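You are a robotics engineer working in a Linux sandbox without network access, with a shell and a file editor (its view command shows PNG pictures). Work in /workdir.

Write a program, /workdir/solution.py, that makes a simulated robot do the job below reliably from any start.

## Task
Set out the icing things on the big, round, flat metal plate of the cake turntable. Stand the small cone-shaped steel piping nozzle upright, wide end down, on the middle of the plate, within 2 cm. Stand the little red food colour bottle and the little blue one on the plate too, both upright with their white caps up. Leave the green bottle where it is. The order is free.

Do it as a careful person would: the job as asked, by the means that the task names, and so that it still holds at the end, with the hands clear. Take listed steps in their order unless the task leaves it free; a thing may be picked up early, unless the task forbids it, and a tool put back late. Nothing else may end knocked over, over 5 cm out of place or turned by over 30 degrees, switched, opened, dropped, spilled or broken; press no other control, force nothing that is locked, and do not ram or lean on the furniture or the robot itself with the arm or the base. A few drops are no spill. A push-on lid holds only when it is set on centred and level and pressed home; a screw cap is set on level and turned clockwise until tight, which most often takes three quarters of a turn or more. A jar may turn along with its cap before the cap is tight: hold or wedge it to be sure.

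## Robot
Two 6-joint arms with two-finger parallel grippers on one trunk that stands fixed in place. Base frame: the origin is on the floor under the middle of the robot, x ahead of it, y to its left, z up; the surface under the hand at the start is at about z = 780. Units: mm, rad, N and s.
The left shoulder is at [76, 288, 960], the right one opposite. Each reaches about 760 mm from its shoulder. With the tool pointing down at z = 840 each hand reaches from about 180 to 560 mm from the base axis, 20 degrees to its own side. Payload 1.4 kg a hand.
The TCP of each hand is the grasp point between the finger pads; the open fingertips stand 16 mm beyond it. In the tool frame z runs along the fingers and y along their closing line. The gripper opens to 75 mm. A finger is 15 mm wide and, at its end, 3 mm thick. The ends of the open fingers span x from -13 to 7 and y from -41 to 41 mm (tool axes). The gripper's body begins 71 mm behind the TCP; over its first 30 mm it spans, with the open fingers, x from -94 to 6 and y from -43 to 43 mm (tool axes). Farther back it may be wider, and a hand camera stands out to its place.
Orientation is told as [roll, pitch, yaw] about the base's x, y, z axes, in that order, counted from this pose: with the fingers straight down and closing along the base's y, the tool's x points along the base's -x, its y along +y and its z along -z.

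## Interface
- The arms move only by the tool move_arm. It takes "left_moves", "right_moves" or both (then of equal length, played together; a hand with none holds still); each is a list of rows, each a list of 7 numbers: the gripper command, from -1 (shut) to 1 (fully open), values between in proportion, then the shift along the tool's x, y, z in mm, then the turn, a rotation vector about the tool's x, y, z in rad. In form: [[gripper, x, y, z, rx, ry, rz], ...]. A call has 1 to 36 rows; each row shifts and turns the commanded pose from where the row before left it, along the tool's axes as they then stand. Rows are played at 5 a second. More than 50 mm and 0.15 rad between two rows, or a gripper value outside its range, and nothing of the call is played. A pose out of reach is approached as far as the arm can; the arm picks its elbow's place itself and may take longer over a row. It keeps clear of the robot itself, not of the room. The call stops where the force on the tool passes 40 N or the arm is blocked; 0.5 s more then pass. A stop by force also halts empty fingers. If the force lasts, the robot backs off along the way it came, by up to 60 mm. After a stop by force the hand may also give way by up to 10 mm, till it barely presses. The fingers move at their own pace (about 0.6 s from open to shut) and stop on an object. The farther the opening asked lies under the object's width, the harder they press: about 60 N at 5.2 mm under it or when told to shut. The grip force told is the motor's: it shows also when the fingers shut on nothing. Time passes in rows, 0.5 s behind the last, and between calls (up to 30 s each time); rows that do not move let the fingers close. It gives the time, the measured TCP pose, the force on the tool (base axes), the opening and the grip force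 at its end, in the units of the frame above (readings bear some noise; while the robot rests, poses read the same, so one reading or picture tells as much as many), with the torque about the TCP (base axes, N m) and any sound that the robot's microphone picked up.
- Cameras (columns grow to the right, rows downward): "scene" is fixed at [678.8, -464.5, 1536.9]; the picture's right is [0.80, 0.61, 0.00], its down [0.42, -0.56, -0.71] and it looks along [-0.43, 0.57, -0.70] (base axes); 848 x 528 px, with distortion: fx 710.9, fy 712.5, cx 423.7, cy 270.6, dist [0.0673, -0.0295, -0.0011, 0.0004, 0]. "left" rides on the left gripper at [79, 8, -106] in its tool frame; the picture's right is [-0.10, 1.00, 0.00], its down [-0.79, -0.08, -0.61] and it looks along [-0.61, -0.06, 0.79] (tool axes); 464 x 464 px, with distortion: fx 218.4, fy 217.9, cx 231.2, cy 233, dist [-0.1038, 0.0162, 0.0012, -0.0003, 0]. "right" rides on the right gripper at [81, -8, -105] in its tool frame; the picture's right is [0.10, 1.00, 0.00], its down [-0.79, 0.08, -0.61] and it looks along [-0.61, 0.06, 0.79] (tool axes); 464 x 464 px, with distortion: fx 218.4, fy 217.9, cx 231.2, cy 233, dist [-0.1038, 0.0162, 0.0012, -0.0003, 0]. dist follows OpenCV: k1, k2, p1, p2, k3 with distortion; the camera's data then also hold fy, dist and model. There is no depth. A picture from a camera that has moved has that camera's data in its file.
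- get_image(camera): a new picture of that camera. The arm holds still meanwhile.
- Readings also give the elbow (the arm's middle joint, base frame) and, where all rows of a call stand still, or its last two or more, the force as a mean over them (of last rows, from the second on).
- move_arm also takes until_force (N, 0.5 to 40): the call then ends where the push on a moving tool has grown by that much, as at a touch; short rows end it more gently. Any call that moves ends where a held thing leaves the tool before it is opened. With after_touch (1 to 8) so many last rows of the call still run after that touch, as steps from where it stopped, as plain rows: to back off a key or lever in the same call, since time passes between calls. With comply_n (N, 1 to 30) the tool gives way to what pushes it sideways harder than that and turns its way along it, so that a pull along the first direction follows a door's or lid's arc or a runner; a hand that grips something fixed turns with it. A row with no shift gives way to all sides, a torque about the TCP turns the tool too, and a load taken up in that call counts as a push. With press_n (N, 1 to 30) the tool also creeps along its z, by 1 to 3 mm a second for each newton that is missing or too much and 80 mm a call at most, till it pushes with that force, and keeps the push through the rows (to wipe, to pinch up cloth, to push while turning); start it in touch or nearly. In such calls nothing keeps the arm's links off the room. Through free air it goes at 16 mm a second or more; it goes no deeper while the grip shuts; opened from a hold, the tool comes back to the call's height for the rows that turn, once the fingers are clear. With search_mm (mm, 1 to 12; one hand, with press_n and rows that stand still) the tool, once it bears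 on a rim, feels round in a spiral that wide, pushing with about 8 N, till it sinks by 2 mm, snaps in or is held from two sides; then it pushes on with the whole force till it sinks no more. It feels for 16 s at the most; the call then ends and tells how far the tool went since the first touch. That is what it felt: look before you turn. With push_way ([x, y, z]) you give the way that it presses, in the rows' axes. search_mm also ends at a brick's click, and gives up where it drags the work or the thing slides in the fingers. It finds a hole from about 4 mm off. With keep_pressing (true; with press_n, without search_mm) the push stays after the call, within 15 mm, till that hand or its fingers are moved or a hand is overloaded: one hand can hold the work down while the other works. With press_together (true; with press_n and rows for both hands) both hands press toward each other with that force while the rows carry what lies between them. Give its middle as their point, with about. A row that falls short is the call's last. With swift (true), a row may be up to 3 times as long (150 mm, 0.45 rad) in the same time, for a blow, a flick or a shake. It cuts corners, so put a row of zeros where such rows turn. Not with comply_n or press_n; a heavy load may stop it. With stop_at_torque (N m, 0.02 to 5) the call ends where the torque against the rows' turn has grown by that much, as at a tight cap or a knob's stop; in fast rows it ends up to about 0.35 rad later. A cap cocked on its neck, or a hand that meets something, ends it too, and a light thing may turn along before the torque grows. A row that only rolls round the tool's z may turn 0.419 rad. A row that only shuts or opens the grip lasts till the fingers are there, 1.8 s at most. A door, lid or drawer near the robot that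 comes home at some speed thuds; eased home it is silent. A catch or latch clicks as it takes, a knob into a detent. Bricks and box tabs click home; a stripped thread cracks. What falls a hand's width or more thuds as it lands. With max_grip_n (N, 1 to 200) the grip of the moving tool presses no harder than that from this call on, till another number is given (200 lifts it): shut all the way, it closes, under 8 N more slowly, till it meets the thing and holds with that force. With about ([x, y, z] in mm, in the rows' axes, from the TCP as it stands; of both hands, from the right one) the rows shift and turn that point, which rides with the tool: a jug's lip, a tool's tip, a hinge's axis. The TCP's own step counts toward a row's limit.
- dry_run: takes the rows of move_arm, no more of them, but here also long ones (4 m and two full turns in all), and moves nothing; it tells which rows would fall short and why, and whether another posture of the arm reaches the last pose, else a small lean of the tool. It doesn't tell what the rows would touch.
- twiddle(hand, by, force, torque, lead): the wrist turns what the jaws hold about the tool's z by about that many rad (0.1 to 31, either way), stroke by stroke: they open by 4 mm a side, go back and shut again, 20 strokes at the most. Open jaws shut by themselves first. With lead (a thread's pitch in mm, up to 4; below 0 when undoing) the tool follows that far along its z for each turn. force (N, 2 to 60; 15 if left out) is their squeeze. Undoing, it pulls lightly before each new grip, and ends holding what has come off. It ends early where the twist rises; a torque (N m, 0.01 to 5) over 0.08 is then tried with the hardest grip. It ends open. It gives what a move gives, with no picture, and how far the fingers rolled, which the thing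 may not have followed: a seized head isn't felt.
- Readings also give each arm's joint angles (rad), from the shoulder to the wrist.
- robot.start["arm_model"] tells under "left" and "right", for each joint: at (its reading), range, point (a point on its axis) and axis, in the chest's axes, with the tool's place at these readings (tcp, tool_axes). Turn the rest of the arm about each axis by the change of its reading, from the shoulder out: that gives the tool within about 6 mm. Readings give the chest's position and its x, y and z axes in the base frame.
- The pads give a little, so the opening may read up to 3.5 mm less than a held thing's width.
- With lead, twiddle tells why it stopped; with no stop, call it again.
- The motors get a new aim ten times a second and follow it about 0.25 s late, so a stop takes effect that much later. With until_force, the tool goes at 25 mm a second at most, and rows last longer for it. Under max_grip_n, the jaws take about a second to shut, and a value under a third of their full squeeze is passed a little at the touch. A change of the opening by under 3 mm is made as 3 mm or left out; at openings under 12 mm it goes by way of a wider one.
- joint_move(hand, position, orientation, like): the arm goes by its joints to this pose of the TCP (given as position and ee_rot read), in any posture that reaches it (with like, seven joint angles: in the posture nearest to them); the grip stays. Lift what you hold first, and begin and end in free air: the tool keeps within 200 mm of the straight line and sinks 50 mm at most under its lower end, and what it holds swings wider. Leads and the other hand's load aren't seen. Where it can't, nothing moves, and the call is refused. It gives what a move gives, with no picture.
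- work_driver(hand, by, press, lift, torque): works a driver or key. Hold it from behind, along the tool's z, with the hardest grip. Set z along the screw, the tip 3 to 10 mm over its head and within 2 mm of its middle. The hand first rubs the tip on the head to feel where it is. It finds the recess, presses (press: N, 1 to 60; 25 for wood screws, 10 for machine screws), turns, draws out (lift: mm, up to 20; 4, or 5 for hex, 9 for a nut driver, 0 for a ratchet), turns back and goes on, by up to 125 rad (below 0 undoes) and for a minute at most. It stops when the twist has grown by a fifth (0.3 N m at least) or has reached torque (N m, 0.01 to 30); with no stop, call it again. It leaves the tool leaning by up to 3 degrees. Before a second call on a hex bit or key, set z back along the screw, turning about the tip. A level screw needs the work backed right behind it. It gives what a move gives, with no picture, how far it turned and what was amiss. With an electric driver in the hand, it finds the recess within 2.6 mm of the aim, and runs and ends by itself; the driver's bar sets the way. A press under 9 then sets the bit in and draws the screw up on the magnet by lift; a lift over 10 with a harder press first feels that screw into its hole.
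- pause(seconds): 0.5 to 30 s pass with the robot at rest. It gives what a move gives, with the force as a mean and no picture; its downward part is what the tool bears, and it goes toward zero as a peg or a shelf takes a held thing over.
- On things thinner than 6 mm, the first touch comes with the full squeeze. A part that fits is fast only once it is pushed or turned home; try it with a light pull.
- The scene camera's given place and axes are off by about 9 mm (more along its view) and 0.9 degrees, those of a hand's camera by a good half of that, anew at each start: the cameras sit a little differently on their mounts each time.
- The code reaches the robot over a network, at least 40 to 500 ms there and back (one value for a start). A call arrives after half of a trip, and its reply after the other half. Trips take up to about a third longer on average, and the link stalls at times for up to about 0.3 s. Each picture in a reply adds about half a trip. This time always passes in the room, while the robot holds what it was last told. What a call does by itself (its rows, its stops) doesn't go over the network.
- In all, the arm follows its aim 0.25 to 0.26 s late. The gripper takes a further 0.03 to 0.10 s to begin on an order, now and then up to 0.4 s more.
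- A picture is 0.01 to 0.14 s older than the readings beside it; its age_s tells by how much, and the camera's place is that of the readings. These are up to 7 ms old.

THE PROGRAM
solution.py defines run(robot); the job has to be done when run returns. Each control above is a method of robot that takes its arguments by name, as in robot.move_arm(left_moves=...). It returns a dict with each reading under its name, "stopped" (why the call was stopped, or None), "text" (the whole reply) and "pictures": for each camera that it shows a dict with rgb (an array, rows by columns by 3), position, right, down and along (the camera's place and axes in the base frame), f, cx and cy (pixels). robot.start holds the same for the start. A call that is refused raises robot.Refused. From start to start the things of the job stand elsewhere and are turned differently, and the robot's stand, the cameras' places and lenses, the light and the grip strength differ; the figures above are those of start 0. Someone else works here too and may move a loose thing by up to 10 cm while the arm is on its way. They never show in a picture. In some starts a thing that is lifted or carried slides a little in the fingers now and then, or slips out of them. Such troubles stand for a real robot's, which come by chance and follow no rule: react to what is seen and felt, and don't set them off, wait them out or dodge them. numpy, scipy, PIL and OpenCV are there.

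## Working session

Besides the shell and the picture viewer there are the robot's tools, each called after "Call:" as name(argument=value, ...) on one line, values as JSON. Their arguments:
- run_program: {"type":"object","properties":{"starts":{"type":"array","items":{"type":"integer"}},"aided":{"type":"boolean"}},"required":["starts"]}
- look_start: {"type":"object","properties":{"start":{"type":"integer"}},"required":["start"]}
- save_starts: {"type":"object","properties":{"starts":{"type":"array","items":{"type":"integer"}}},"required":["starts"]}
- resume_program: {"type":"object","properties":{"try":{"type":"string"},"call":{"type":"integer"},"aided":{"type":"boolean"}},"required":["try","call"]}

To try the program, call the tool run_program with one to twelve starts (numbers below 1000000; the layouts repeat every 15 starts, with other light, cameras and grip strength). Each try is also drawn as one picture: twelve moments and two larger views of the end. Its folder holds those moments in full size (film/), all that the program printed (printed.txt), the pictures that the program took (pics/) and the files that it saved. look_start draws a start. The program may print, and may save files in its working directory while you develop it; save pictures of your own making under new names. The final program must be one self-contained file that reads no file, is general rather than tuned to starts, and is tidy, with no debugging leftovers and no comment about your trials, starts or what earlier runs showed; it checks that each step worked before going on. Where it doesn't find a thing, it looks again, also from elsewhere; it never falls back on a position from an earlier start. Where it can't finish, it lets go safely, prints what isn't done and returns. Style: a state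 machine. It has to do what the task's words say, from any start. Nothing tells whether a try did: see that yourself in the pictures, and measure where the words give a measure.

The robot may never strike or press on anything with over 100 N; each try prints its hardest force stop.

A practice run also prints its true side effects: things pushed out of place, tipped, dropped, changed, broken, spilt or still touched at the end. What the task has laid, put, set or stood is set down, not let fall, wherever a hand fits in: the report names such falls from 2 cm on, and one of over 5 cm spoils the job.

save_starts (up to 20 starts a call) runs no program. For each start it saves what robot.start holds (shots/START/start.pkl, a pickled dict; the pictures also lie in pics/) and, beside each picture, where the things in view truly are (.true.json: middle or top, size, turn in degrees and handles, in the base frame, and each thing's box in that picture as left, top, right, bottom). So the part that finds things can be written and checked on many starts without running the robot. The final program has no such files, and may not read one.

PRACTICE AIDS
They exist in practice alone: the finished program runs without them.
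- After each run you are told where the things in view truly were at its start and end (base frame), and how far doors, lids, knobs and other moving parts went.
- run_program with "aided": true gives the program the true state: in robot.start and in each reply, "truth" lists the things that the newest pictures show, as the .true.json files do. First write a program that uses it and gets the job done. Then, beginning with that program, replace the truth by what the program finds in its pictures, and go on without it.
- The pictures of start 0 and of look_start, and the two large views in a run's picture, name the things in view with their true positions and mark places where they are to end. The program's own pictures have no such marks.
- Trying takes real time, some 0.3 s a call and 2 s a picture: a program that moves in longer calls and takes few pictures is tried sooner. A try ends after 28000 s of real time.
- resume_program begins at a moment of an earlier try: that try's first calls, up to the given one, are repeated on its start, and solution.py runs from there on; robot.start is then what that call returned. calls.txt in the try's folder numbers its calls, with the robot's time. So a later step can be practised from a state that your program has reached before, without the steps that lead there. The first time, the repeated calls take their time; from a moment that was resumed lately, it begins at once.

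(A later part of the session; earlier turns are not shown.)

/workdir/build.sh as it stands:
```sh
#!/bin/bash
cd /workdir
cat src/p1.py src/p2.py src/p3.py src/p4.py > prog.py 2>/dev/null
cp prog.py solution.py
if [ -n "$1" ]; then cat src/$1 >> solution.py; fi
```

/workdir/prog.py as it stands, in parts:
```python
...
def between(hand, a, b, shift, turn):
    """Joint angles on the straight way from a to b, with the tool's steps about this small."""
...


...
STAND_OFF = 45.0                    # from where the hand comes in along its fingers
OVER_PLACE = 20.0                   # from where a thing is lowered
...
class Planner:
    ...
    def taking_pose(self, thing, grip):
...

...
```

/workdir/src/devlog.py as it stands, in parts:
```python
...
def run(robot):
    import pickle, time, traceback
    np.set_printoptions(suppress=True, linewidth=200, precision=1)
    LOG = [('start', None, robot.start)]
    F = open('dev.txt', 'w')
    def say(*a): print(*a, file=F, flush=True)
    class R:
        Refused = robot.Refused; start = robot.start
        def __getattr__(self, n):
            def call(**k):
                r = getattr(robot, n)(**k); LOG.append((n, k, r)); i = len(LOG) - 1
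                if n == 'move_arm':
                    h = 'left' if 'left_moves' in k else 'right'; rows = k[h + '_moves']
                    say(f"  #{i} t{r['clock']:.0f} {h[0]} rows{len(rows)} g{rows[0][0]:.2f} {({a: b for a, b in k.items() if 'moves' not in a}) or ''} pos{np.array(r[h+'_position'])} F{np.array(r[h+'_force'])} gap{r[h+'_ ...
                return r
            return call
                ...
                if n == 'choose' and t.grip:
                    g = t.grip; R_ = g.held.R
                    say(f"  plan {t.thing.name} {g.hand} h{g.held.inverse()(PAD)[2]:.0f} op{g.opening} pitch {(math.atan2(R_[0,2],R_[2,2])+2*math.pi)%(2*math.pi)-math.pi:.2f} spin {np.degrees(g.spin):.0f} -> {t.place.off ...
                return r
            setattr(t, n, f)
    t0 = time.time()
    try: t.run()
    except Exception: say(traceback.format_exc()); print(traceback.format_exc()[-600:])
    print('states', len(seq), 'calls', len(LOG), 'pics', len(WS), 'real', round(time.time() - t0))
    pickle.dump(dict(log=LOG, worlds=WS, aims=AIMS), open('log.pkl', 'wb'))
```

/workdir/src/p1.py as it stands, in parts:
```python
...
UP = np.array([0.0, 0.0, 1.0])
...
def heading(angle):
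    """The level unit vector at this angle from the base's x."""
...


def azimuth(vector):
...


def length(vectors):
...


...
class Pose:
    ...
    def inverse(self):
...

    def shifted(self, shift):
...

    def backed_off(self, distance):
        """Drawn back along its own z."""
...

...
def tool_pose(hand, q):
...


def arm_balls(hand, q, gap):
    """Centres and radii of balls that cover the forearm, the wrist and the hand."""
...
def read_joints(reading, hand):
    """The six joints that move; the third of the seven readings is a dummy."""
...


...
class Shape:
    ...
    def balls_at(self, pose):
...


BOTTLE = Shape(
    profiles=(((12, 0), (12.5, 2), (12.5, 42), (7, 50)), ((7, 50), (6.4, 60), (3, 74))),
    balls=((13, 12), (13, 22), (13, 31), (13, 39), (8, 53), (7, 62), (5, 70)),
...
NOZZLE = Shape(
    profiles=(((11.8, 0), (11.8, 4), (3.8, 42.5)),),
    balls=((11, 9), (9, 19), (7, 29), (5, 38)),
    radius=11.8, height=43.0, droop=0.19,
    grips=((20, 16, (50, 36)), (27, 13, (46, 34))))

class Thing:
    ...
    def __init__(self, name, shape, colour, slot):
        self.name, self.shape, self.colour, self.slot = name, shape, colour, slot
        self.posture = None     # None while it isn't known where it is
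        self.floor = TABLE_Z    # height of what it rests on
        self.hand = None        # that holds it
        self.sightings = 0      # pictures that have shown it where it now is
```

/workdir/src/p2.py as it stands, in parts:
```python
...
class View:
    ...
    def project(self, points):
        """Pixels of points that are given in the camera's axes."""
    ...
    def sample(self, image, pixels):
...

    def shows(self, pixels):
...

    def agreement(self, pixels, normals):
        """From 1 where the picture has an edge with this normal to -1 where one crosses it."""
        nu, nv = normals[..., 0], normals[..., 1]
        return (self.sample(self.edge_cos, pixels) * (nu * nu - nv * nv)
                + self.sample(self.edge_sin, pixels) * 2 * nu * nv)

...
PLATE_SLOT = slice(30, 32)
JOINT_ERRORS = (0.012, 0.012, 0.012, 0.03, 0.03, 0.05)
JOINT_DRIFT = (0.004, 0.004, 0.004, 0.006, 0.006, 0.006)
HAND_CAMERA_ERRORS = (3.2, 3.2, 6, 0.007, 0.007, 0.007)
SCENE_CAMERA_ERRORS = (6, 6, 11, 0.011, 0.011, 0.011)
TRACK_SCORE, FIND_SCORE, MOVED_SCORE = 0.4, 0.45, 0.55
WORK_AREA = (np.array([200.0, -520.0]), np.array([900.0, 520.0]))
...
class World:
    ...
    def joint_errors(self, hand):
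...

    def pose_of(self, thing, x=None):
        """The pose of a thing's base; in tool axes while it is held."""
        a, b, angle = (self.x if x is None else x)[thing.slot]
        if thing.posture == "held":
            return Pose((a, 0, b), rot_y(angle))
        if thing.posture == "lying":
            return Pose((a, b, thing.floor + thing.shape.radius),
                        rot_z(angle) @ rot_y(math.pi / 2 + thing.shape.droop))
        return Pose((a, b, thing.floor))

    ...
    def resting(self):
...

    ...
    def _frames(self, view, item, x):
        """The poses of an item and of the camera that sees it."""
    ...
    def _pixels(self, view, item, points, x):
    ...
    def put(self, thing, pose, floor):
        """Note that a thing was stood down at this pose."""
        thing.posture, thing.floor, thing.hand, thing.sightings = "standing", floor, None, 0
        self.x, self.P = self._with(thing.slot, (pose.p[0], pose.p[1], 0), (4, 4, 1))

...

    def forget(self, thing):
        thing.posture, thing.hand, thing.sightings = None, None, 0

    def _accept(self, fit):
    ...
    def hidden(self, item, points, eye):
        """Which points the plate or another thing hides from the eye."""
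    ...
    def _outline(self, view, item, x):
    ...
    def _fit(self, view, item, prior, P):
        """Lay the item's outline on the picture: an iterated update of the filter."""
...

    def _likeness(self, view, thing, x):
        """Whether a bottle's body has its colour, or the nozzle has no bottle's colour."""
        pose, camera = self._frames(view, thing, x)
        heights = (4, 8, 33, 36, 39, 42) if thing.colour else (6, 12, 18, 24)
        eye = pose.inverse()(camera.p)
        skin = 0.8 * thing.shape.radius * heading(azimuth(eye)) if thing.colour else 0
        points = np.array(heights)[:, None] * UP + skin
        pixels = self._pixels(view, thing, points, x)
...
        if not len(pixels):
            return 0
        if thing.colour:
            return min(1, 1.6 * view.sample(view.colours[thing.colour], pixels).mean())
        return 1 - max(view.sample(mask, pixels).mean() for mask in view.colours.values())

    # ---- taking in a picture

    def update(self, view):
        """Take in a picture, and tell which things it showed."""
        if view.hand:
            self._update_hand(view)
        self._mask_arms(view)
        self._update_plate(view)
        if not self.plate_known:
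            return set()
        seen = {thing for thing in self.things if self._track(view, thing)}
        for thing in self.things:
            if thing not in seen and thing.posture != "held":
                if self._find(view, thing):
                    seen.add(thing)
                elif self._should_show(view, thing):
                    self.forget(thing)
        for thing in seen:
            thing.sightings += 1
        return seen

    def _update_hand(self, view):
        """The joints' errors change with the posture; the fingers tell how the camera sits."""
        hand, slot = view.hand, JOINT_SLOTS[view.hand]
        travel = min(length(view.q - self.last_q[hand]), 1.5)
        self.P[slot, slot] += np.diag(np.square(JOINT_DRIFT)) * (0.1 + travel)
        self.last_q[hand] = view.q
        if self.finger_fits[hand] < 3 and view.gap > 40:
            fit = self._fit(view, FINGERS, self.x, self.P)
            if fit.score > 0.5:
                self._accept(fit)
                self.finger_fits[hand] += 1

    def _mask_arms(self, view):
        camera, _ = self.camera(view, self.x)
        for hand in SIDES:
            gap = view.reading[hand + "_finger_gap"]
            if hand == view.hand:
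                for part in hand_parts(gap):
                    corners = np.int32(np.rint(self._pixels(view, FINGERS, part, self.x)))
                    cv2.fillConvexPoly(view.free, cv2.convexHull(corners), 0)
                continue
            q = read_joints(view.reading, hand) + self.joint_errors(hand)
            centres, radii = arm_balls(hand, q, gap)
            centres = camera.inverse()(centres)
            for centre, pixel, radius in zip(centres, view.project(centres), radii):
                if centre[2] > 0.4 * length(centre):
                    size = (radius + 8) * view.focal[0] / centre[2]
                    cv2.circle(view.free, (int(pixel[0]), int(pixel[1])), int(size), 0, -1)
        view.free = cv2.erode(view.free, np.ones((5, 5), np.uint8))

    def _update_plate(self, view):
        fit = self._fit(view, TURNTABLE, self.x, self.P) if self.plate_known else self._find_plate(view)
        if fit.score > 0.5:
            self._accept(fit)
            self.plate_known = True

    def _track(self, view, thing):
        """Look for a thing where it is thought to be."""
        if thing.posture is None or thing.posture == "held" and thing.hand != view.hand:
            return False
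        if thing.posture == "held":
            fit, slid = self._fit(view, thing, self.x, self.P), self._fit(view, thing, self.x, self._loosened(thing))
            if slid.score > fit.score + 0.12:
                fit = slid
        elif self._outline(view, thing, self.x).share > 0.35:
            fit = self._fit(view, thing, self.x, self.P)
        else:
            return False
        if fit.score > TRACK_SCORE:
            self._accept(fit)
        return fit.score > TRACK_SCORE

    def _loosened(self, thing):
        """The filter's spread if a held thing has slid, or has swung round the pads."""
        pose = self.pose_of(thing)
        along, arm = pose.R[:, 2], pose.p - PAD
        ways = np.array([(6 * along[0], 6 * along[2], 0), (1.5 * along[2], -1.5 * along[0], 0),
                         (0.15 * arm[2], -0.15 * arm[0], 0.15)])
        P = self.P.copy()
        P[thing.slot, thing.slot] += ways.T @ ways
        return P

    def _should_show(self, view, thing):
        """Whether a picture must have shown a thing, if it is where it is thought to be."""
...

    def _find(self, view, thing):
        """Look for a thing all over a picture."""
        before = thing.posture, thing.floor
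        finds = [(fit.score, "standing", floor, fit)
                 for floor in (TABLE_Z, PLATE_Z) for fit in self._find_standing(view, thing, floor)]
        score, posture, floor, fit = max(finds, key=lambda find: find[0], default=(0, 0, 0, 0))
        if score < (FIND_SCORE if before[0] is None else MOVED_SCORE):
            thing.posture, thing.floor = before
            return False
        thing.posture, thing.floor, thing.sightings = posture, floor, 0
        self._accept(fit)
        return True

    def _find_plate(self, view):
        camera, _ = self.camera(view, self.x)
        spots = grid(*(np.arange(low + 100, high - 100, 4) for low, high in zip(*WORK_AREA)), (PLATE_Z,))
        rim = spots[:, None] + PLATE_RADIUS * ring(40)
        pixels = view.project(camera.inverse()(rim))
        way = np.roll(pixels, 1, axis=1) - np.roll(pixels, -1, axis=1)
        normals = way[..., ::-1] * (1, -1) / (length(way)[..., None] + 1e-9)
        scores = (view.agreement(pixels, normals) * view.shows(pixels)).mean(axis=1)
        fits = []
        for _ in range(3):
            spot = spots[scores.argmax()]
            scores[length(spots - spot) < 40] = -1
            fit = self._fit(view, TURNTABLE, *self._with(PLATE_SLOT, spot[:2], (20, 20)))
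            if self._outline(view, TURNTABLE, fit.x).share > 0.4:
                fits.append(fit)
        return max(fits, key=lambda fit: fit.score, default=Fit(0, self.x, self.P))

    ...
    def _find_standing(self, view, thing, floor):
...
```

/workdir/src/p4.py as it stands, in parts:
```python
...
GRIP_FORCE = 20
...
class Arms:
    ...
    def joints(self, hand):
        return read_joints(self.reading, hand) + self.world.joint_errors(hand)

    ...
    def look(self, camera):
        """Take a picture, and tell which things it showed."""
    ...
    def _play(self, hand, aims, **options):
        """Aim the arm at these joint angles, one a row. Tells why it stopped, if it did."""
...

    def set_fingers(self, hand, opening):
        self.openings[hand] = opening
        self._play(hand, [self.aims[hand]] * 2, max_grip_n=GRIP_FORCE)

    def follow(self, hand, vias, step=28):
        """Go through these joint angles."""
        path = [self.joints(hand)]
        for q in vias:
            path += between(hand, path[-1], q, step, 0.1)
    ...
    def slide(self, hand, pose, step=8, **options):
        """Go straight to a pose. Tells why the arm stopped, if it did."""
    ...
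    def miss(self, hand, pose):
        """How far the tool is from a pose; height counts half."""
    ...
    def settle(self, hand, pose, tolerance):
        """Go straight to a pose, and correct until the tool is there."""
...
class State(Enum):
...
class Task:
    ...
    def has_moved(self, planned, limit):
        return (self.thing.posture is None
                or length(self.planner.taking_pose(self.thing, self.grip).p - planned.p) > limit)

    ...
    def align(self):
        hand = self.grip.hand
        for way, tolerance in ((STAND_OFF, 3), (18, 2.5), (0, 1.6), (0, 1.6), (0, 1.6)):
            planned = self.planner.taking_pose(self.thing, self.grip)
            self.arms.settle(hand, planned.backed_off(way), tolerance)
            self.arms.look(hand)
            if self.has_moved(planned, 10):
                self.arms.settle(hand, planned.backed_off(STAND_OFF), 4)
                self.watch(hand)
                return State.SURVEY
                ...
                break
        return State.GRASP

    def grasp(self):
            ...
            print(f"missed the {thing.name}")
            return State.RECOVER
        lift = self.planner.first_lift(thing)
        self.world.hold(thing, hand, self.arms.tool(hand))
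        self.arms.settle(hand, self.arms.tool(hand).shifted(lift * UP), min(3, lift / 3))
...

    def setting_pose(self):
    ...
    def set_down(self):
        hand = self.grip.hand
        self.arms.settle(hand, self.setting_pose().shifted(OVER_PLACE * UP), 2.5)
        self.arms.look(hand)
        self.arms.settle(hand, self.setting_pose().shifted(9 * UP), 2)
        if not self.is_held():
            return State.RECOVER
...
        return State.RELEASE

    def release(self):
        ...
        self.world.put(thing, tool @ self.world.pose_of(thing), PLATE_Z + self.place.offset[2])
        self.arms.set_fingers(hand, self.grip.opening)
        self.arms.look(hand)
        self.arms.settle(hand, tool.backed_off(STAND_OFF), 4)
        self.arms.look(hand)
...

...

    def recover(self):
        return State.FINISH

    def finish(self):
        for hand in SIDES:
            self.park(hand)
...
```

```bash
cd /workdir && python3 - <<'E'
p=open('src/p1.py').read()
p=p.replace("profiles=(((11.8, 0), (11.8, 4), (3.8, 42.5)),),","profiles=(((12.2, 0), (12.2, 4.5), (3.7, 42.5)),),").replace("radius=11.8, height=43.0, droop=0.19","radius=12.2, height=43.0, droop=0.22")
p=p.replace("((7, 50), (6.4, 60), (3, 74))","((7.4, 50), (7, 60), (3.1, 74))").replace("(12.5, 42), (7, 50))","(12.5, 42), (7.4, 50))")
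p=p.replace("balls=((11, 9), (9, 19), (7, 29), (5, 38)),","balls=((12, 10), (9.5, 19), (7, 29), (5, 38)),")
p=p.replace("grips=((20, 16, (50, 36)), (27, 13, (46, 34))))","grips=((20, 20, (50, 38)), (27, 17, (46, 36))))")
p=p.replace('''        self.sightings = 0      # pictures that have shown it where it now is
''','''        self.sightings = 0      # pictures that have shown it there since it was last missed
        self.last_place = None  # kept when it is lost
''')
open('src/p1.py','w').write(p)

p=open('src/p2.py').read()
p=p.replace("JOINT_ERRORS = (0.012, 0.012, 0.012, 0.03, 0.03, 0.05)","JOINT_ERRORS = (0.012, 0.018, 0.016, 0.035, 0.025, 0.045)")
p=p.replace("HAND_CAMERA_ERRORS = (3.2, 3.2, 6, 0.007, 0.007, 0.007)","HAND_CAMERA_ERRORS = (3, 3, 7, 0.006, 0.006, 0.006)")
p=p.replace("SCENE_CAMERA_ERRORS = (6, 6, 11,","SCENE_CAMERA_ERRORS = (6, 6, 13,")
p=p.replace("TRACK_SCORE, FIND_SCORE, MOVED_SCORE = 0.4, 0.45, 0.55","TRACK_SCORE, FIND_SCORE = 0.4, 0.45\nFARTHEST_MOVE = 130")
old=p[p.index('    def update(self, view)'):p.index('    def _update_hand')]
p=p.replace(old,'''    def update(self, view):
        """Take in a picture, and tell which things it showed."""
        if view.hand:
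            self._update_hand(view)
        self._mask_arms(view)
        seen = set()
        for thing in self.things:
            if thing.posture == "held":
                if thing.hand == view.hand and self._track_held(view, thing):
                    seen.add(thing)
                self._mask_held(view, thing)
        self._update_plate(view)
        if not self.plate_known:
            return seen
        seen |= {thing for thing in self.resting() if self._track(view, thing)}
        for thing in self.things:
            if thing not in seen and thing.posture != "held":
                missed = self._should_show(view, thing)
                if self._find(view, thing, anywhere=missed or not thing.sightings):
                    seen.add(thing)
                elif missed and thing.sightings:
                    thing.sightings = 0
                elif missed:
                    self.lose(thing, self.pose_of(thing).p)
        for thing in seen:
            thing.sightings += 1
        return seen

''')
p=p.replace("view.gap > 40:","view.gap > 70:")
old=p[p.index('            q = read_joints(view.reading, hand) + self.joint_errors(hand)'):p.index('    def _update_plate')]
p=p.replace(old,'''            view.mask_balls(camera, *arm_balls(hand, self.joints(hand, view.reading), gap), margin=8)
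        view.free = cv2.erode(view.free, np.ones((5, 5), np.uint8))

    def _mask_held(self, view, thing):
        tool = tool_pose(thing.hand, self.joints(thing.hand, view.reading))
        view.mask_balls(self.camera(view, self.x)[0], *thing.shape.balls_at(tool @ self.pose_of(thing)), margin=4)

''')
p=p.replace('''    def pose_of(self''','''    def joints(self, hand, reading):
        """The true joint angles at a reading."""
        return read_joints(reading, hand) + self.joint_errors(hand)

    def pose_of(self''')
p=p.replace('''    def agreement(self''','''    def mask_balls(self, camera, centres, radii, margin):
        centres = camera.inverse()(centres)
        for centre, pixel, radius in zip(centres, self.project(centres), radii):
            if centre[2] > 0.4 * length(centre):
                size = (radius + margin) * self.focal[0] / centre[2]
                cv2.circle(self.free, (int(pixel[0]), int(pixel[1])), int(size), 0, -1)

    def agreement(self''')
old=p[p.index('    def _track(self'):p.index('    def _loosened')]
p=p.replace(old,'''    def _take(self, fit, least):
        if fit.score > least:
            self._accept(fit)
        return fit.score > least

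    def _track(self, view, thing):
        """Look for a thing where it is thought to be."""
        return (self._outline(view, thing, self.x).share > 0.4
                and self._take(self._fit(view, thing, self.x, self.P), TRACK_SCORE))

    def _track_held(self, view, thing):
        firm, slid = (self._fit(view, thing, self.x, P) for P in (self.P, self._loosened(thing)))
        return self._take(slid if slid.score > firm.score + 0.12 else firm, TRACK_SCORE)

''')
old=p[p.index('    def _find(self'):p.index('    def _find_plate')]
p=p.replace(old,'''    def _find(self, view, thing, anywhere):
        """Look for a thing all over a picture, or as far as someone may have moved it."""
        before, place = (thing.posture, thing.floor), self.x[thing.slot][:2]
        finds = [(fit.score, "standing", floor, fit)
                 for floor in (TABLE_Z, PLATE_Z) for fit in self._find_standing(view, thing, floor)
                 if anywhere or fit.score > FIND_SCORE + 0.15
                 and 15 < length(fit.x[thing.slot][:2] - place) < FARTHEST_MOVE]
        score, posture, floor, fit = max(finds, key=lambda find: find[0], default=(0, 0, 0, 0))
        if score < FIND_SCORE:
            thing.posture, thing.floor = before
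            return False
        thing.posture, thing.floor, thing.sightings = posture, floor, 0
        self._accept(fit)
        return True

''')
p=p.replace('''    def forget(self, thing):
        thing.posture, thing.hand, thing.sightings = None, None, 0
''','''    def lose(self, thing, last_place):
        thing.posture, thing.hand, thing.sightings, thing.last_place = None, None, 0, last_place
''')
p=p.replace('''"standing", floor, None, 0
''','''"standing", floor, None, 1
''')
old=p[p.index('    def _likeness('):p.index('    # ---- taking in a picture')]
p=p.replace(old,'''    def _likeness(self, view, thing, x):
        """Whether a bottle has its colour, but not on its cap; whether the nozzle has no bottle's colour."""
        pose, camera = self._frames(view, thing, x)

        def share(masks, heights, radius):
            points = np.array(heights)[:, None] * UP + radius * heading(azimuth(pose.inverse()(camera.p)))
            pixels = self._pixels(view, thing, points, x)
            if thing.posture != "held":
                pixels = pixels[view.shows(pixels) & ~self.hidden(thing, pose(points), camera.p)]
            return max(view.sample(mask, pixels).mean() for mask in masks) if len(pixels) else 0

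        if not thing.colour:
            return 1 - share(view.colours.values(), (6, 12, 18, 24), 0)
        mask = [view.colours[thing.colour]]
        return min(1, 1.6 * share(mask, (4, 8, 33, 36, 39, 42), 10)) * (1 - share(mask, (60, 64, 68), 0))

''')
open('src/p2.py','w').write(p)

p=open('src/p4.py').read()
p=p.replace("return read_joints(self.reading, hand) + self.world.joint_errors(hand)","return self.world.joints(hand, self.reading)")
p=p.replace('''    def set_fingers(self, hand, opening):
        self.openings[hand] = opening
        self._play(hand, [self.aims[hand]] * 2, max_grip_n=GRIP_FORCE)
''','''    def set_fingers(self, hand, opening):
        self.openings[hand] = opening
        self._play(hand, [self.aims[hand]] * 2, max_grip_n=GRIP_FORCE)

    def relax(self, hand):
        """Aim the arm at where it is, so that it presses on nothing."""
        self._play(hand, between(hand, self.aims[hand], read_joints(self.reading, hand), 45, 0.14))
''')
p=p.replace("((STAND_OFF, 3), (18, 2.5), (0, 1.6), (0, 1.6), (0, 1.6)):\n            planned = self.planner.taking_pose(self.thing, self.grip)\n",
"((STAND_OFF, 3), (0, 1.8), (0, 1.8), (0, 1.8)):\n            planned = self.planner.taking_pose(self.thing, self.grip)\n            if way == 0 and self.arms.miss(hand, planned) > 20:\n                self.arms.settle(hand, planned.backed_off(20), 3)\n")
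p=p.replace('''        return (self.thing.posture is None
''','''        return (not self.thing.sightings
''')
p=p.replace('''        hand = self.grip.hand
        self.arms.look(hand)
        across, _''','''        hand = self.grip.hand
        across, _''')
p=p.replace('''            return State.RECOVER
        self.arms.look(hand)
        return State.SET_DOWN''','''            return State.RECOVER
        return State.SET_DOWN''')
p=p.replace("self.arms.settle(hand, self.setting_pose().shifted(OVER_PLACE * UP), 2.5)","self.arms.settle(hand, self.setting_pose().shifted(OVER_PLACE * UP), 4)")
p=p.replace("self.arms.settle(hand, self.setting_pose().shifted(9 * UP), 2)","self.arms.settle(hand, self.setting_pose().shifted(10 * UP), 3)")
p=p.replace('''        self.arms.slide(hand, self.setting_pose().shifted(-14 * UP), step=2, until_force=3)
''','''        pose = self.setting_pose()
        for depth in (2, 5, 5, 5):
            height = self.arms.tool(hand).p[2]
            self.arms.slide(hand, pose.shifted(-depth * UP), step=3)
            if self.arms.tool(hand).p[2] < pose.p[2] - 3 or self.arms.tool(hand).p[2] > height - 1 and depth > 2:
                break
        self.arms.relax(hand)
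''')
p=p.replace('''        self.arms.set_fingers(hand, self.grip.opening)
        self.arms.look(hand)
''','''        self.arms.set_fingers(hand, self.grip.opening)
''')
p=p.replace('''    def recover(self):
        return State.FINISH''','''    def recover(self):
        hand = self.grip.hand
        self.arms.look(hand)
        self.arms.look("scene")
        return State.FINISH''')
open('src/p4.py','w').write(p)

p=open('src/devlog.py').read()
p=p.replace("r = getattr(robot, n)(**k); LOG","t1 = time.time(); r = getattr(robot, n)(**k); RT[n + k.get('camera', '')] = RT.get(n + k.get('camera', ''), 0) + time.time() - t1; LOG")
p=p.replace("    F = open(","    RT = {}\n    F = open(")
p=p.replace("'real', round(time.time() - t0))","'real', round(time.time() - t0), {k: round(v) for k, v in RT.items()})")
p=p.replace('''('SOUND ' + str(r['sound'])) if r.get('sound') else '')''','''[str(a) + str(b) for a, b in r.items() if 'sound' in a or 'hear' in a] or '', tz(r))''')
p=p.replace("    class R:",'''    def tz(r):
        th = t.thing
        if not th or th.posture != 'held': return ''
        T = [x for x in r.get('truth') or [] if x['name'] == ('piping nozzle' if not th.colour else 'food colour bottle')]
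        if not T: return ''
        b = min(T, key=lambda x: length(np.array(r[th.hand + '_position']) - x['centre']))
        return f"T{np.array(b['centre'])} {b.get('tilt')}"
    class R:''')
open('src/devlog.py','w').write(p)
E
./build.sh devlog.py; python3 -c "import solution"
```

```text
(no output)
```

Call:
run_program(starts=[0,1,4,14], aided=true)

```text
start 0: the program ran to its end; ended at 116 s after 65 calls; force stops 0; side effects: none; picture: runs/010_start0/film.png
truly, at the start (base frame, mm): piping nozzle middle [332.0, 170.0, 801.0], turned -122.0 degrees; cake turntable plate top top [488.0, 100.0, 874.0], turned 90.0 degrees; food colour bottle middle [334.0, -56.0, 817.0], turned 160.0 degrees; food colour bottle middle [571.0, -23.0, 817.0], turned 172.0 degrees; oil dish middle [420.0, -460.0, 798.0], turned 90.0 degrees; cake turntable plate middle [488.0, 100.0, 868.0], turned to -0.0 degrees (shut 0.0, open 360.0); small baking tin middle [640.0, -460.0, 787.0], turned 90.0 degrees; cake turntable middle [488.0, 100.0, 820.0], turned -90.0 degrees
truly, at the end (base frame, mm): piping nozzle middle [494.0, 96.0, 895.0], turned -89.0 degrees; cake turntable plate top top [488.0, 100.0, 874.0], turned 88.0 degrees; food colour bottle middle [428.0, 136.0, 911.0], turned 179.0 degrees; food colour bottle middle [454.0, 43.0, 911.0], turned -170.0 degrees; oil dish middle [420.0, -460.0, 798.0], turned 90.0 degrees; dumpling wrapper press middle [545.0, 500.0, 808.0], turned -90.0 degrees; cake turntable plate middle [488.0, 100.0, 868.0], turned to -1.5 degrees (shut 0.0, open 360.0); cake turntable middle [488.0, 100.0, 820.0], turned -90.0 degrees; dumpling wrapper press lever middle [691.0, 500.0, 948.0], turned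 to 100.0 degrees (shut 0.0, open 100.0); small baking tin middle [640.0, -460.0, 787.0], turned 90.0 degrees
truly, parts that move: cake turntable plate turns from 0 (shut) to 360 (open) degrees: -0 at the start, -1.7 to -0 on the way, -1.5 at the end; dumpling wrapper press lever turns from 0 (shut) to 100 (open) degrees: 100 at the start, 100 to 100 on the way, 100 at the end; table drawer eight slides from 0 (shut) to 270 (open) mm: 0 at the start, 0 to 0 on the way, 0 at the end; table drawer seven slides from 0 (shut) to 270 (open) mm: 0 at the start, 0 to 0 on the way, 0 at the end
states 29 calls 66 pics 20 real 257 {'move_arm': 215, 'get_imageright': 6, 'get_imageleft': 21, 'get_imagescene': 2}

start 1: the program ran to its end; ended at 143 s after 76 calls; force stops 0; side effects: none; picture: runs/010_start1/film.png
truly, at the start (base frame, mm): piping nozzle middle [410.0, 34.0, 801.0], turned -93.0 degrees; cake turntable plate top top [520.0, -4.0, 874.0], turned 90.0 degrees; food colour bottle middle [428.0, -283.0, 817.0], turned -106.0 degrees; food colour bottle middle [640.0, -187.0, 817.0], turned -83.0 degrees; cake turntable plate middle [520.0, -4.0, 868.0], turned to -0.0 degrees (shut 0.0, open 360.0); dumpling wrapper press middle [545.0, 450.0, 808.0], turned -90.0 degrees; cake turntable middle [520.0, -4.0, 820.0], turned -90.0 degrees; oil dish middle [420.0, -510.0, 798.0], turned 90.0 degrees; dumpling wrapper press lever middle [691.0, 450.0, 948.0], turned to 100.0 degrees (shut 0.0, open 100.0)
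truly, at the end (base frame, mm): piping nozzle middle [523.0, -1.0, 895.0], turned 38.0 degrees; cake turntable plate top top [520.0, -4.0, 874.0], turned 95.0 degrees; food colour bottle middle [466.0, -43.0, 911.0], turned -65.0 degrees; food colour bottle middle [558.0, -59.0, 911.0], turned -47.0 degrees; oil dish middle [420.0, -510.0, 798.0], turned 90.0 degrees; dumpling wrapper press middle [545.0, 450.0, 808.0], turned -90.0 degrees; dumpling wrapper press lever middle [691.0, 450.0, 948.0], turned to 100.0 degrees (shut 0.0, open 100.0); small baking tin middle [640.0, -510.0, 787.0], turned 90.0 degrees
truly, parts that move: cake turntable plate turns from 0 (shut) to 360 (open) degrees: -0 at the start, -0 to 4.7 on the way, 4.7 at the end; dumpling wrapper press lever turns from 0 (shut) to 100 (open) degrees: 100 at the start, 100 to 100 on the way, 100 at the end
states 37 calls 77 pics 24 real 305 {'move_arm': 252, 'get_imageright': 31, 'get_imageleft': 7, 'get_imagescene': 2}

start 4: the program ran to its end; ended at 66 s after 30 calls; force stops 0; side effects: piping nozzle tipped; piping nozzle was dropped, not set down; piping nozzle was let fall 12 cm into its place; picture: runs/010_start4/film.png
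truly, at the start (base frame, mm): piping nozzle middle [333.0, 144.0, 801.0], turned -73.0 degrees; cake turntable plate top top [470.0, 232.0, 874.0], turned 90.0 degrees; food colour bottle middle [342.0, 216.0, 817.0], turned 110.0 degrees; food colour bottle middle [554.0, -6.0, 817.0], turned -51.0 degrees; oil dish middle [370.0, -410.0, 798.0], turned 90.0 degrees; small baking tin middle [590.0, -410.0, 787.0], turned 90.0 degrees; cake turntable plate middle [470.0, 232.0, 868.0], turned to -0.0 degrees (shut 0.0, open 360.0); cake turntable middle [470.0, 232.0, 820.0], turned -90.0 degrees; pastry brush middle [750.0, -250.0, 785.0], turned 90.0 degrees; food colour bottle middle [650.0, -8.0, 817.0], turned 90.0 degrees; dumpling wrapper press middle [495.0, 550.0, 808.0], turned -90.0 degrees
truly, at the end (base frame, mm): piping nozzle middle [376.0, 166.0, 787.0], turned 93.0 degrees; cake turntable plate top top [470.0, 232.0, 874.0], turned 90.0 degrees; food colour bottle middle [342.0, 216.0, 817.0], turned 109.0 degrees; food colour bottle middle [554.0, -6.0, 817.0], turned -51.0 degrees; oil dish middle [370.0, -410.0, 798.0], turned 90.0 degrees; cake turntable plate middle [470.0, 232.0, 868.0], turned to -0.0 degrees (shut 0.0, open 360.0); cake turntable middle [470.0, 232.0, 820.0], turned -90.0 degrees; dumpling wrapper press middle [495.0, 550.0, 808.0], turned -90.0 degrees; small baking tin middle [590.0, -410.0, 787.0], turned 90.0 degrees
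truly, parts that move: cake turntable plate turns from 0 (shut) to 360 (open) degrees: -0 at the start, -0 to -0 on the way, -0 at the end; dumpling wrapper press lever turns from 0 (shut) to 100 (open) degrees: 100 at the start, 100 to 100 on the way, 100 at the end
CARRY: stopped in row 11 (left hand): the held thing left the tool; the commanded pose is now the measured one
not done: the piping nozzle doesn't stand in its place
not done: the red bottle doesn't stand in its place
not done: the blue bottle doesn't stand in its place
states 12 calls 31 pics 13 real 149 {'move_arm': 123, 'get_imageright': 8, 'get_imageleft': 9, 'get_imagescene': 3}

start 14: the program ran to its end; ended at 199 s after 88 calls; force stops 0; side effects: none; picture: runs/010_start14/film.png
truly, at the start (base frame, mm): piping nozzle middle [303.0, 110.0, 801.0], turned 61.0 degrees; cake turntable plate top top [438.0, 100.0, 874.0], turned 90.0 degrees; food colour bottle middle [287.0, 4.0, 817.0], turned 89.0 degrees; food colour bottle middle [537.0, -91.0, 817.0], turned 146.0 degrees; oil dish middle [370.0, -460.0, 798.0], turned 90.0 degrees; cake turntable plate middle [438.0, 100.0, 868.0], turned to -0.0 degrees (shut 0.0, open 360.0); small baking tin middle [590.0, -460.0, 787.0], turned 90.0 degrees; food colour bottle middle [618.0, -140.0, 817.0], turned 90.0 degrees; cake turntable middle [438.0, 100.0, 820.0], turned -90.0 degrees; pastry brush middle [750.0, -300.0, 785.0], turned 90.0 degrees; chocolate sauce bottle middle [738.0, -50.0, 859.0], turned 90.0 degrees; lid middle [738.0, -50.0, 950.0], turned 90.0 degrees
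truly, at the end (base frame, mm): piping nozzle middle [438.0, 100.0, 895.0], turned -24.0 degrees; cake turntable plate top top [438.0, 100.0, 874.0], turned 90.0 degrees; food colour bottle middle [405.0, 158.0, 911.0], turned 160.0 degrees; food colour bottle middle [409.0, 48.0, 911.0], turned 166.0 degrees; oil dish middle [370.0, -460.0, 798.0], turned 90.0 degrees; dumpling wrapper press middle [495.0, 500.0, 808.0], turned -90.0 degrees; cake turntable plate middle [438.0, 100.0, 868.0], turned to 0.3 degrees (shut 0.0, open 360.0); dumpling wrapper press lever middle [641.0, 500.0, 948.0], turned to 100.0 degrees (shut 0.0, open 100.0); small baking tin middle [590.0, -460.0, 787.0], turned 90.0 degrees; cake turntable middle [438.0, 100.0, 820.0], turned -90.0 degrees
truly, parts that move: cake turntable plate turns from 0 (shut) to 360 (open) degrees: -0 at the start, -0.3 to 0.3 on the way, 0.3 at the end; dumpling wrapper press lever turns from 0 (shut) to 100 (open) degrees: 100 at the start, 100 to 100 on the way, 100 at the end
states 36 calls 89 pics 24 real 414 {'move_arm': 345, 'get_imageleft': 27, 'get_imageright': 14, 'get_imagescene': 2}
```

```bash
cd /workdir; ls; cat build.sh; wc -l src/*.py; cat src/p1.py
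```

```text
base.py
build.sh
calib.pkl
calib0.py
calib1.py
col0.py
dev.py
fing0.py
fing1.py
over.py
pics
prog.py
replay.py
resid.py
runs
sheet.py
shots
show.py
solution.py
src
start0
t_aims.py
t_plan.py
t_plan2.py
t_vis0.py
v
vis0.py
#!/bin/bash
cd /workdir
cat src/p1.py src/p2.py src/p3.py src/p4.py > prog.py 2>/dev/null
cp prog.py solution.py
if [ -n "$1" ]; then cat src/$1 >> solution.py; fi
   20 src/collect.py
   72 src/devlog.py
   26 src/fric.py
  269 src/p1.py
  573 src/p2.py
  255 src/p3.py
  328 src/p4.py
 1543 total
"""Stand the piping nozzle and the red and blue bottles on the cake turntable.

The program is a state machine (class Task) on top of four helpers:
  World    fits the known shapes to the pictures. One Kalman filter holds where the
           things are, and how far the joints and cameras are off their readings.
  Room     tells how close a hand would come to anything.
  Planner  picks hand, grip and route, so that one grip serves to take and to set down.
  Arms     turns poses into rows of move_arm.
Units are mm and rad, in the base frame unless said otherwise.
"""
import itertools
import math
from dataclasses import dataclass
from enum import Enum, auto

import cv2
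import numpy as np
from scipy.spatial.distance import cdist
from scipy.spatial.transform import Rotation

# ---------------------------------------------------------------- geometry

UP = np.array([0.0, 0.0, 1.0])


def rot_x(angle):
    c, s = math.cos(angle), math.sin(angle)
    return np.array([[1, 0, 0], [0, c, -s], [0, s, c]])


def rot_y(angle):
    c, s = math.cos(angle), math.sin(angle)
    return np.array([[c, 0, s], [0, 1, 0], [-s, 0, c]])


def rot_z(angle):
    c, s = math.cos(angle), math.sin(angle)
    return np.array([[c, -s, 0], [s, c, 0], [0, 0, 1]])


def heading(angle):
    """The level unit vector at this angle from the base's x."""
    return np.array([math.cos(angle), math.sin(angle), 0.0])


def azimuth(vector):
    return math.atan2(vector[1], vector[0])


def length(vectors):
    return np.sqrt(np.sum(np.square(vectors), axis=-1))


def dot(a, b):
    return np.sum(a * b, axis=-1)


def ring(count):
    """Level unit vectors, evenly spread round the circle."""
    angles = np.arange(count) * 2 * np.pi / count
    return np.stack([np.cos(angles), np.sin(angles), np.zeros(count)], axis=1)


def grid(*axes):
    return np.stack(np.meshgrid(*axes, indexing="ij"), axis=-1).reshape(-1, len(axes))


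class Pose:
    """A place p and a turn R."""

    def __init__(self, p, R=np.eye(3)):
        self.p, self.R = np.asarray(p, float), R

    def __call__(self, points):
        return np.asarray(points) @ self.R.T + self.p

    def __matmul__(self, other):
        return Pose(self(other.p), self.R @ other.R)

    def inverse(self):
        return Pose(-self.p @ self.R, self.R.T)

    def shifted(self, shift):
        return Pose(self.p + shift, self.R)

    def backed_off(self, distance):
        """Drawn back along its own z."""
        return self.shifted(-distance * self.R[:, 2])

    def turn_to(self, other):
        return Rotation.from_matrix(self.R.T @ other.R).as_rotvec()

    def steps_to(self, other, shift, turn):
        """Poses on the straight way to the other, at most this far apart."""
        way, axis = other.p - self.p, self.turn_to(other)
        count = max(1, math.ceil(length(way) / shift), math.ceil(length(axis) / turn))
        return [Pose(self.p + t * way, self.R @ Rotation.from_rotvec(t * axis).as_matrix())
                for t in np.arange(1, count + 1) / count]


# ---------------------------------------------------------------- the robot's build

SIDES = {"left": 1, "right": -1}
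OTHER_HAND = {"left": "right", "right": "left"}
FINGERS_DOWN = np.diag([-1.0, 1.0, -1.0])
UPPER_ARM = 264.0
FOREARM = np.array([-60.0, 0.0, 245.0])
WRIST_LINK = 74.0
WRIST_TO_TCP = np.array([44.2, 0.0, 166.3])
LONGEST_REACH = 513.0
JOINT_LOW = np.array([-2.583, -1.536, 0.42, -1.536, 0.035, -2.059])
JOINT_HIGH = np.array([3.019, 2.059, 3.054, 1.536, 3.107, 2.059])
FULL_GAP = 75.0

CAMERA_PLACE = np.array([80.0, 0.0, -106.0])    # in tool axes
PAD = np.array([-2.0, 0.0, 8.0])                # where a gripped thing's axis is to pass

# Sections of a finger: tool z, the tool x of its slanted edge, and its thickness.
FINGER_SECTIONS = np.array([(-66, -92, 25), (-56, -92, 23), (-47, -75, 21), (-35, -50, 16),
                            (-22, -37, 11), (-7, -27, 7), (10, -13, 4), (16, -8, 3)], float)
# The edges of a finger that its camera sees: tool x, distance outward from the pad, tool z.
FINGER_OUTLINE = np.array([
    (6.4, 21.7, -47), (6.4, 11, -21.6), (5.7, 7.4, -10.7), (5.8, 2.8, 14.9), (5.8, 0.2, 16.2),
    (-5.2, 0.2, 16.2), (-13, 0.1, 8), (-27.5, 0.7, -8.7), (-45.1, 1.7, -30.1)])


def arm_base(hand):
    return np.array([60.0, 300.0 * SIDES[hand], 960.0])


def tool_axes(yaw, pitch):
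    """Fingers leaning by pitch from straight down towards yaw, closing on a level line."""
    return rot_z(yaw) @ rot_y(-pitch) @ FINGERS_DOWN


def on_finger(points, side, gap):
    """Points of a finger, in tool axes."""
    return (points + (0, gap / 2, 0)) * (1, side, 1)


def finger_skin():
    points = []
    for z in np.linspace(-66, 16, 13):
        edge, thickness = (np.interp(z, FINGER_SECTIONS[:, 0], FINGER_SECTIONS[:, k]) for k in (1, 2))
        points.append(grid(np.linspace(edge, 6, 2 + int(-edge / 14)), (0, thickness), (z,)))
    return np.concatenate(points)


def body_balls():
    """Centres and radii that cover the gripper's body and its camera, in tool axes."""
    box = grid(np.linspace(-88, 0, 6), np.linspace(-37, 37, 5), (-64, -80, -95))
    others = np.array([(-44, 0, -110, 32), (-44, 0, -135, 32), (10, 0, -124, 12), (35, 0, -124, 12),
                       (60, 0, -124, 14), (88, 8, -117, 18), (88, -8, -117, 18)], float)
    return np.r_[box, others[:, :3]], np.r_[np.full(len(box), 8.0), others[:, 3]]


FINGER_SKIN = finger_skin()
BODY_CENTRES, BODY_RADII = body_balls()


def arm_links(hand, q):
    """The elbow, the forearm's end, the wrist and the tool at these joint angles."""
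    side = SIDES[hand]
    R = rot_z(-side * q[0])
    shoulder = arm_base(hand) + 20 * R[:, 0]
    R = R @ rot_y(q[1])
    elbow = shoulder + UPPER_ARM * R[:, 2]
    R = R @ rot_y(q[2])
    forearm_end = elbow + R @ FOREARM
    R = R @ rot_y(q[3])
    wrist = Pose(forearm_end + WRIST_LINK * R[:, 2], R)
    R = R @ rot_x(side * (math.pi / 2 - q[4])) @ rot_z(-side * q[5])
    return elbow, forearm_end, wrist, Pose(wrist.p + R @ WRIST_TO_TCP, R)


def tool_pose(hand, q):
    return arm_links(hand, q)[3]


def arm_balls(hand, q, gap):
    """Centres and radii of balls that cover the forearm, the wrist and the hand."""
    elbow, forearm_end, wrist, tool = arm_links(hand, q)
    forearm = np.linspace(elbow, forearm_end, 7)
    fingers = np.concatenate([on_finger(FINGER_SKIN, side, gap) for side in (1, -1)])
    return (np.r_[forearm, wrist([(0, 0, 0), (-50, 0, 0)]), tool(BODY_CENTRES), tool(fingers)],
            np.r_[np.full(9, 42.0), BODY_RADII, np.zeros(len(fingers))])


def joint_angles(hand, pose):
    """The joint angles that give this tool pose, or None where it lies too far off."""
    side = SIDES[hand]
    wrist = pose.p - pose.R @ WRIST_TO_TCP - arm_base(hand)
    swing = azimuth(wrist)
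    M = rot_z(-swing) @ pose.R
    lean = math.atan2(M[0, 2], M[2, 2]) % (2 * math.pi)
    out = math.hypot(wrist[0], wrist[1]) - 20 - WRIST_LINK * math.sin(lean)
    up = wrist[2] - WRIST_LINK * math.cos(lean)
    reach, forearm = math.hypot(out, up), math.hypot(*FOREARM)
    if not 100 < reach < LONGEST_REACH:
        return None
    bend = math.acos((reach ** 2 - UPPER_ARM ** 2 - forearm ** 2) / (2 * UPPER_ARM * forearm))
    shoulder = math.atan2(out, up) - math.atan2(forearm * math.sin(bend),
                                                UPPER_ARM + forearm * math.cos(bend))
    elbow = bend + math.atan2(-FOREARM[0], FOREARM[2])
    return np.array([-side * swing, shoulder, elbow, lean - shoulder - elbow,
                     math.pi / 2 + side * math.asin(np.clip(M[1, 2], -1, 1)),
                     -side * math.atan2(M[1, 0], M[1, 1])])


def read_pose(reading, hand):
    turn = Rotation.from_euler("xyz", reading[hand + "_ee_rot"]).as_matrix()
    return Pose(reading[hand + "_position"], turn @ FINGERS_DOWN)


def read_joints(reading, hand):
    """The six joints that move; the third of the seven readings is a dummy."""
    return np.delete(np.array(reading[hand + "_joint angles"], float), 2)


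# ---------------------------------------------------------------- the things' shapes

TABLE_Z = 780.0
PLATE_UNDERSIDE_Z = 862.0
PLATE_Z = 874.0
PLATE_RADIUS = 130.0
FOOT_RADIUS = 85.0


@dataclass(frozen=True)
class Shape:
    """A round thing. Profiles and balls are (radius, height over its base)."""
    profiles: tuple     # of its convex parts, from the base up
    balls: tuple        # that fill it, for clearance and for what it hides
    radius: float
    height: float
    droop: float        # slope of its axis when it lies on its side
    grips: tuple        # (height of the grip, width there, openings to come in with)

    def balls_at(self, pose):
        radii, heights = np.array(self.balls, float).T
        return pose(heights[:, None] * UP), radii


BOTTLE = Shape(
    profiles=(((12, 0), (12.5, 2), (12.5, 42), (7.4, 50)), ((7.4, 50), (7, 60), (3.1, 74))),
    balls=((13, 12), (13, 22), (13, 31), (13, 39), (8, 53), (7, 62), (5, 70)),
    radius=12.5, height=74.0, droop=0.0,
    grips=((28, 25, (56, 40)), (38, 25, (56, 40)), (61, 14, (44, 30))))
NOZZLE = Shape(
    profiles=(((12.2, 0), (12.2, 4.5), (3.7, 42.5)),),
    balls=((12, 10), (9.5, 19), (7, 29), (5, 38)),
    radius=12.2, height=43.0, droop=0.22,
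    grips=((20, 20, (50, 38)), (27, 17, (46, 36))))


class Thing:
    """One of the small things. Its three numbers in the filter mean, by its posture:
    standing: x and y of its base;  lying: those and the azimuth of its axis;
    held: tool x and z of its base and its turn about the tool's y."""

    def __init__(self, name, shape, colour, slot):
        self.name, self.shape, self.colour, self.slot = name, shape, colour, slot
        self.posture = None     # None while it isn't known where it is
        self.floor = TABLE_Z    # height of what it rests on
        self.hand = None        # that holds it
        self.sightings = 0      # pictures that have shown it there since it was last missed
        self.last_place = None  # kept when it is lost
```

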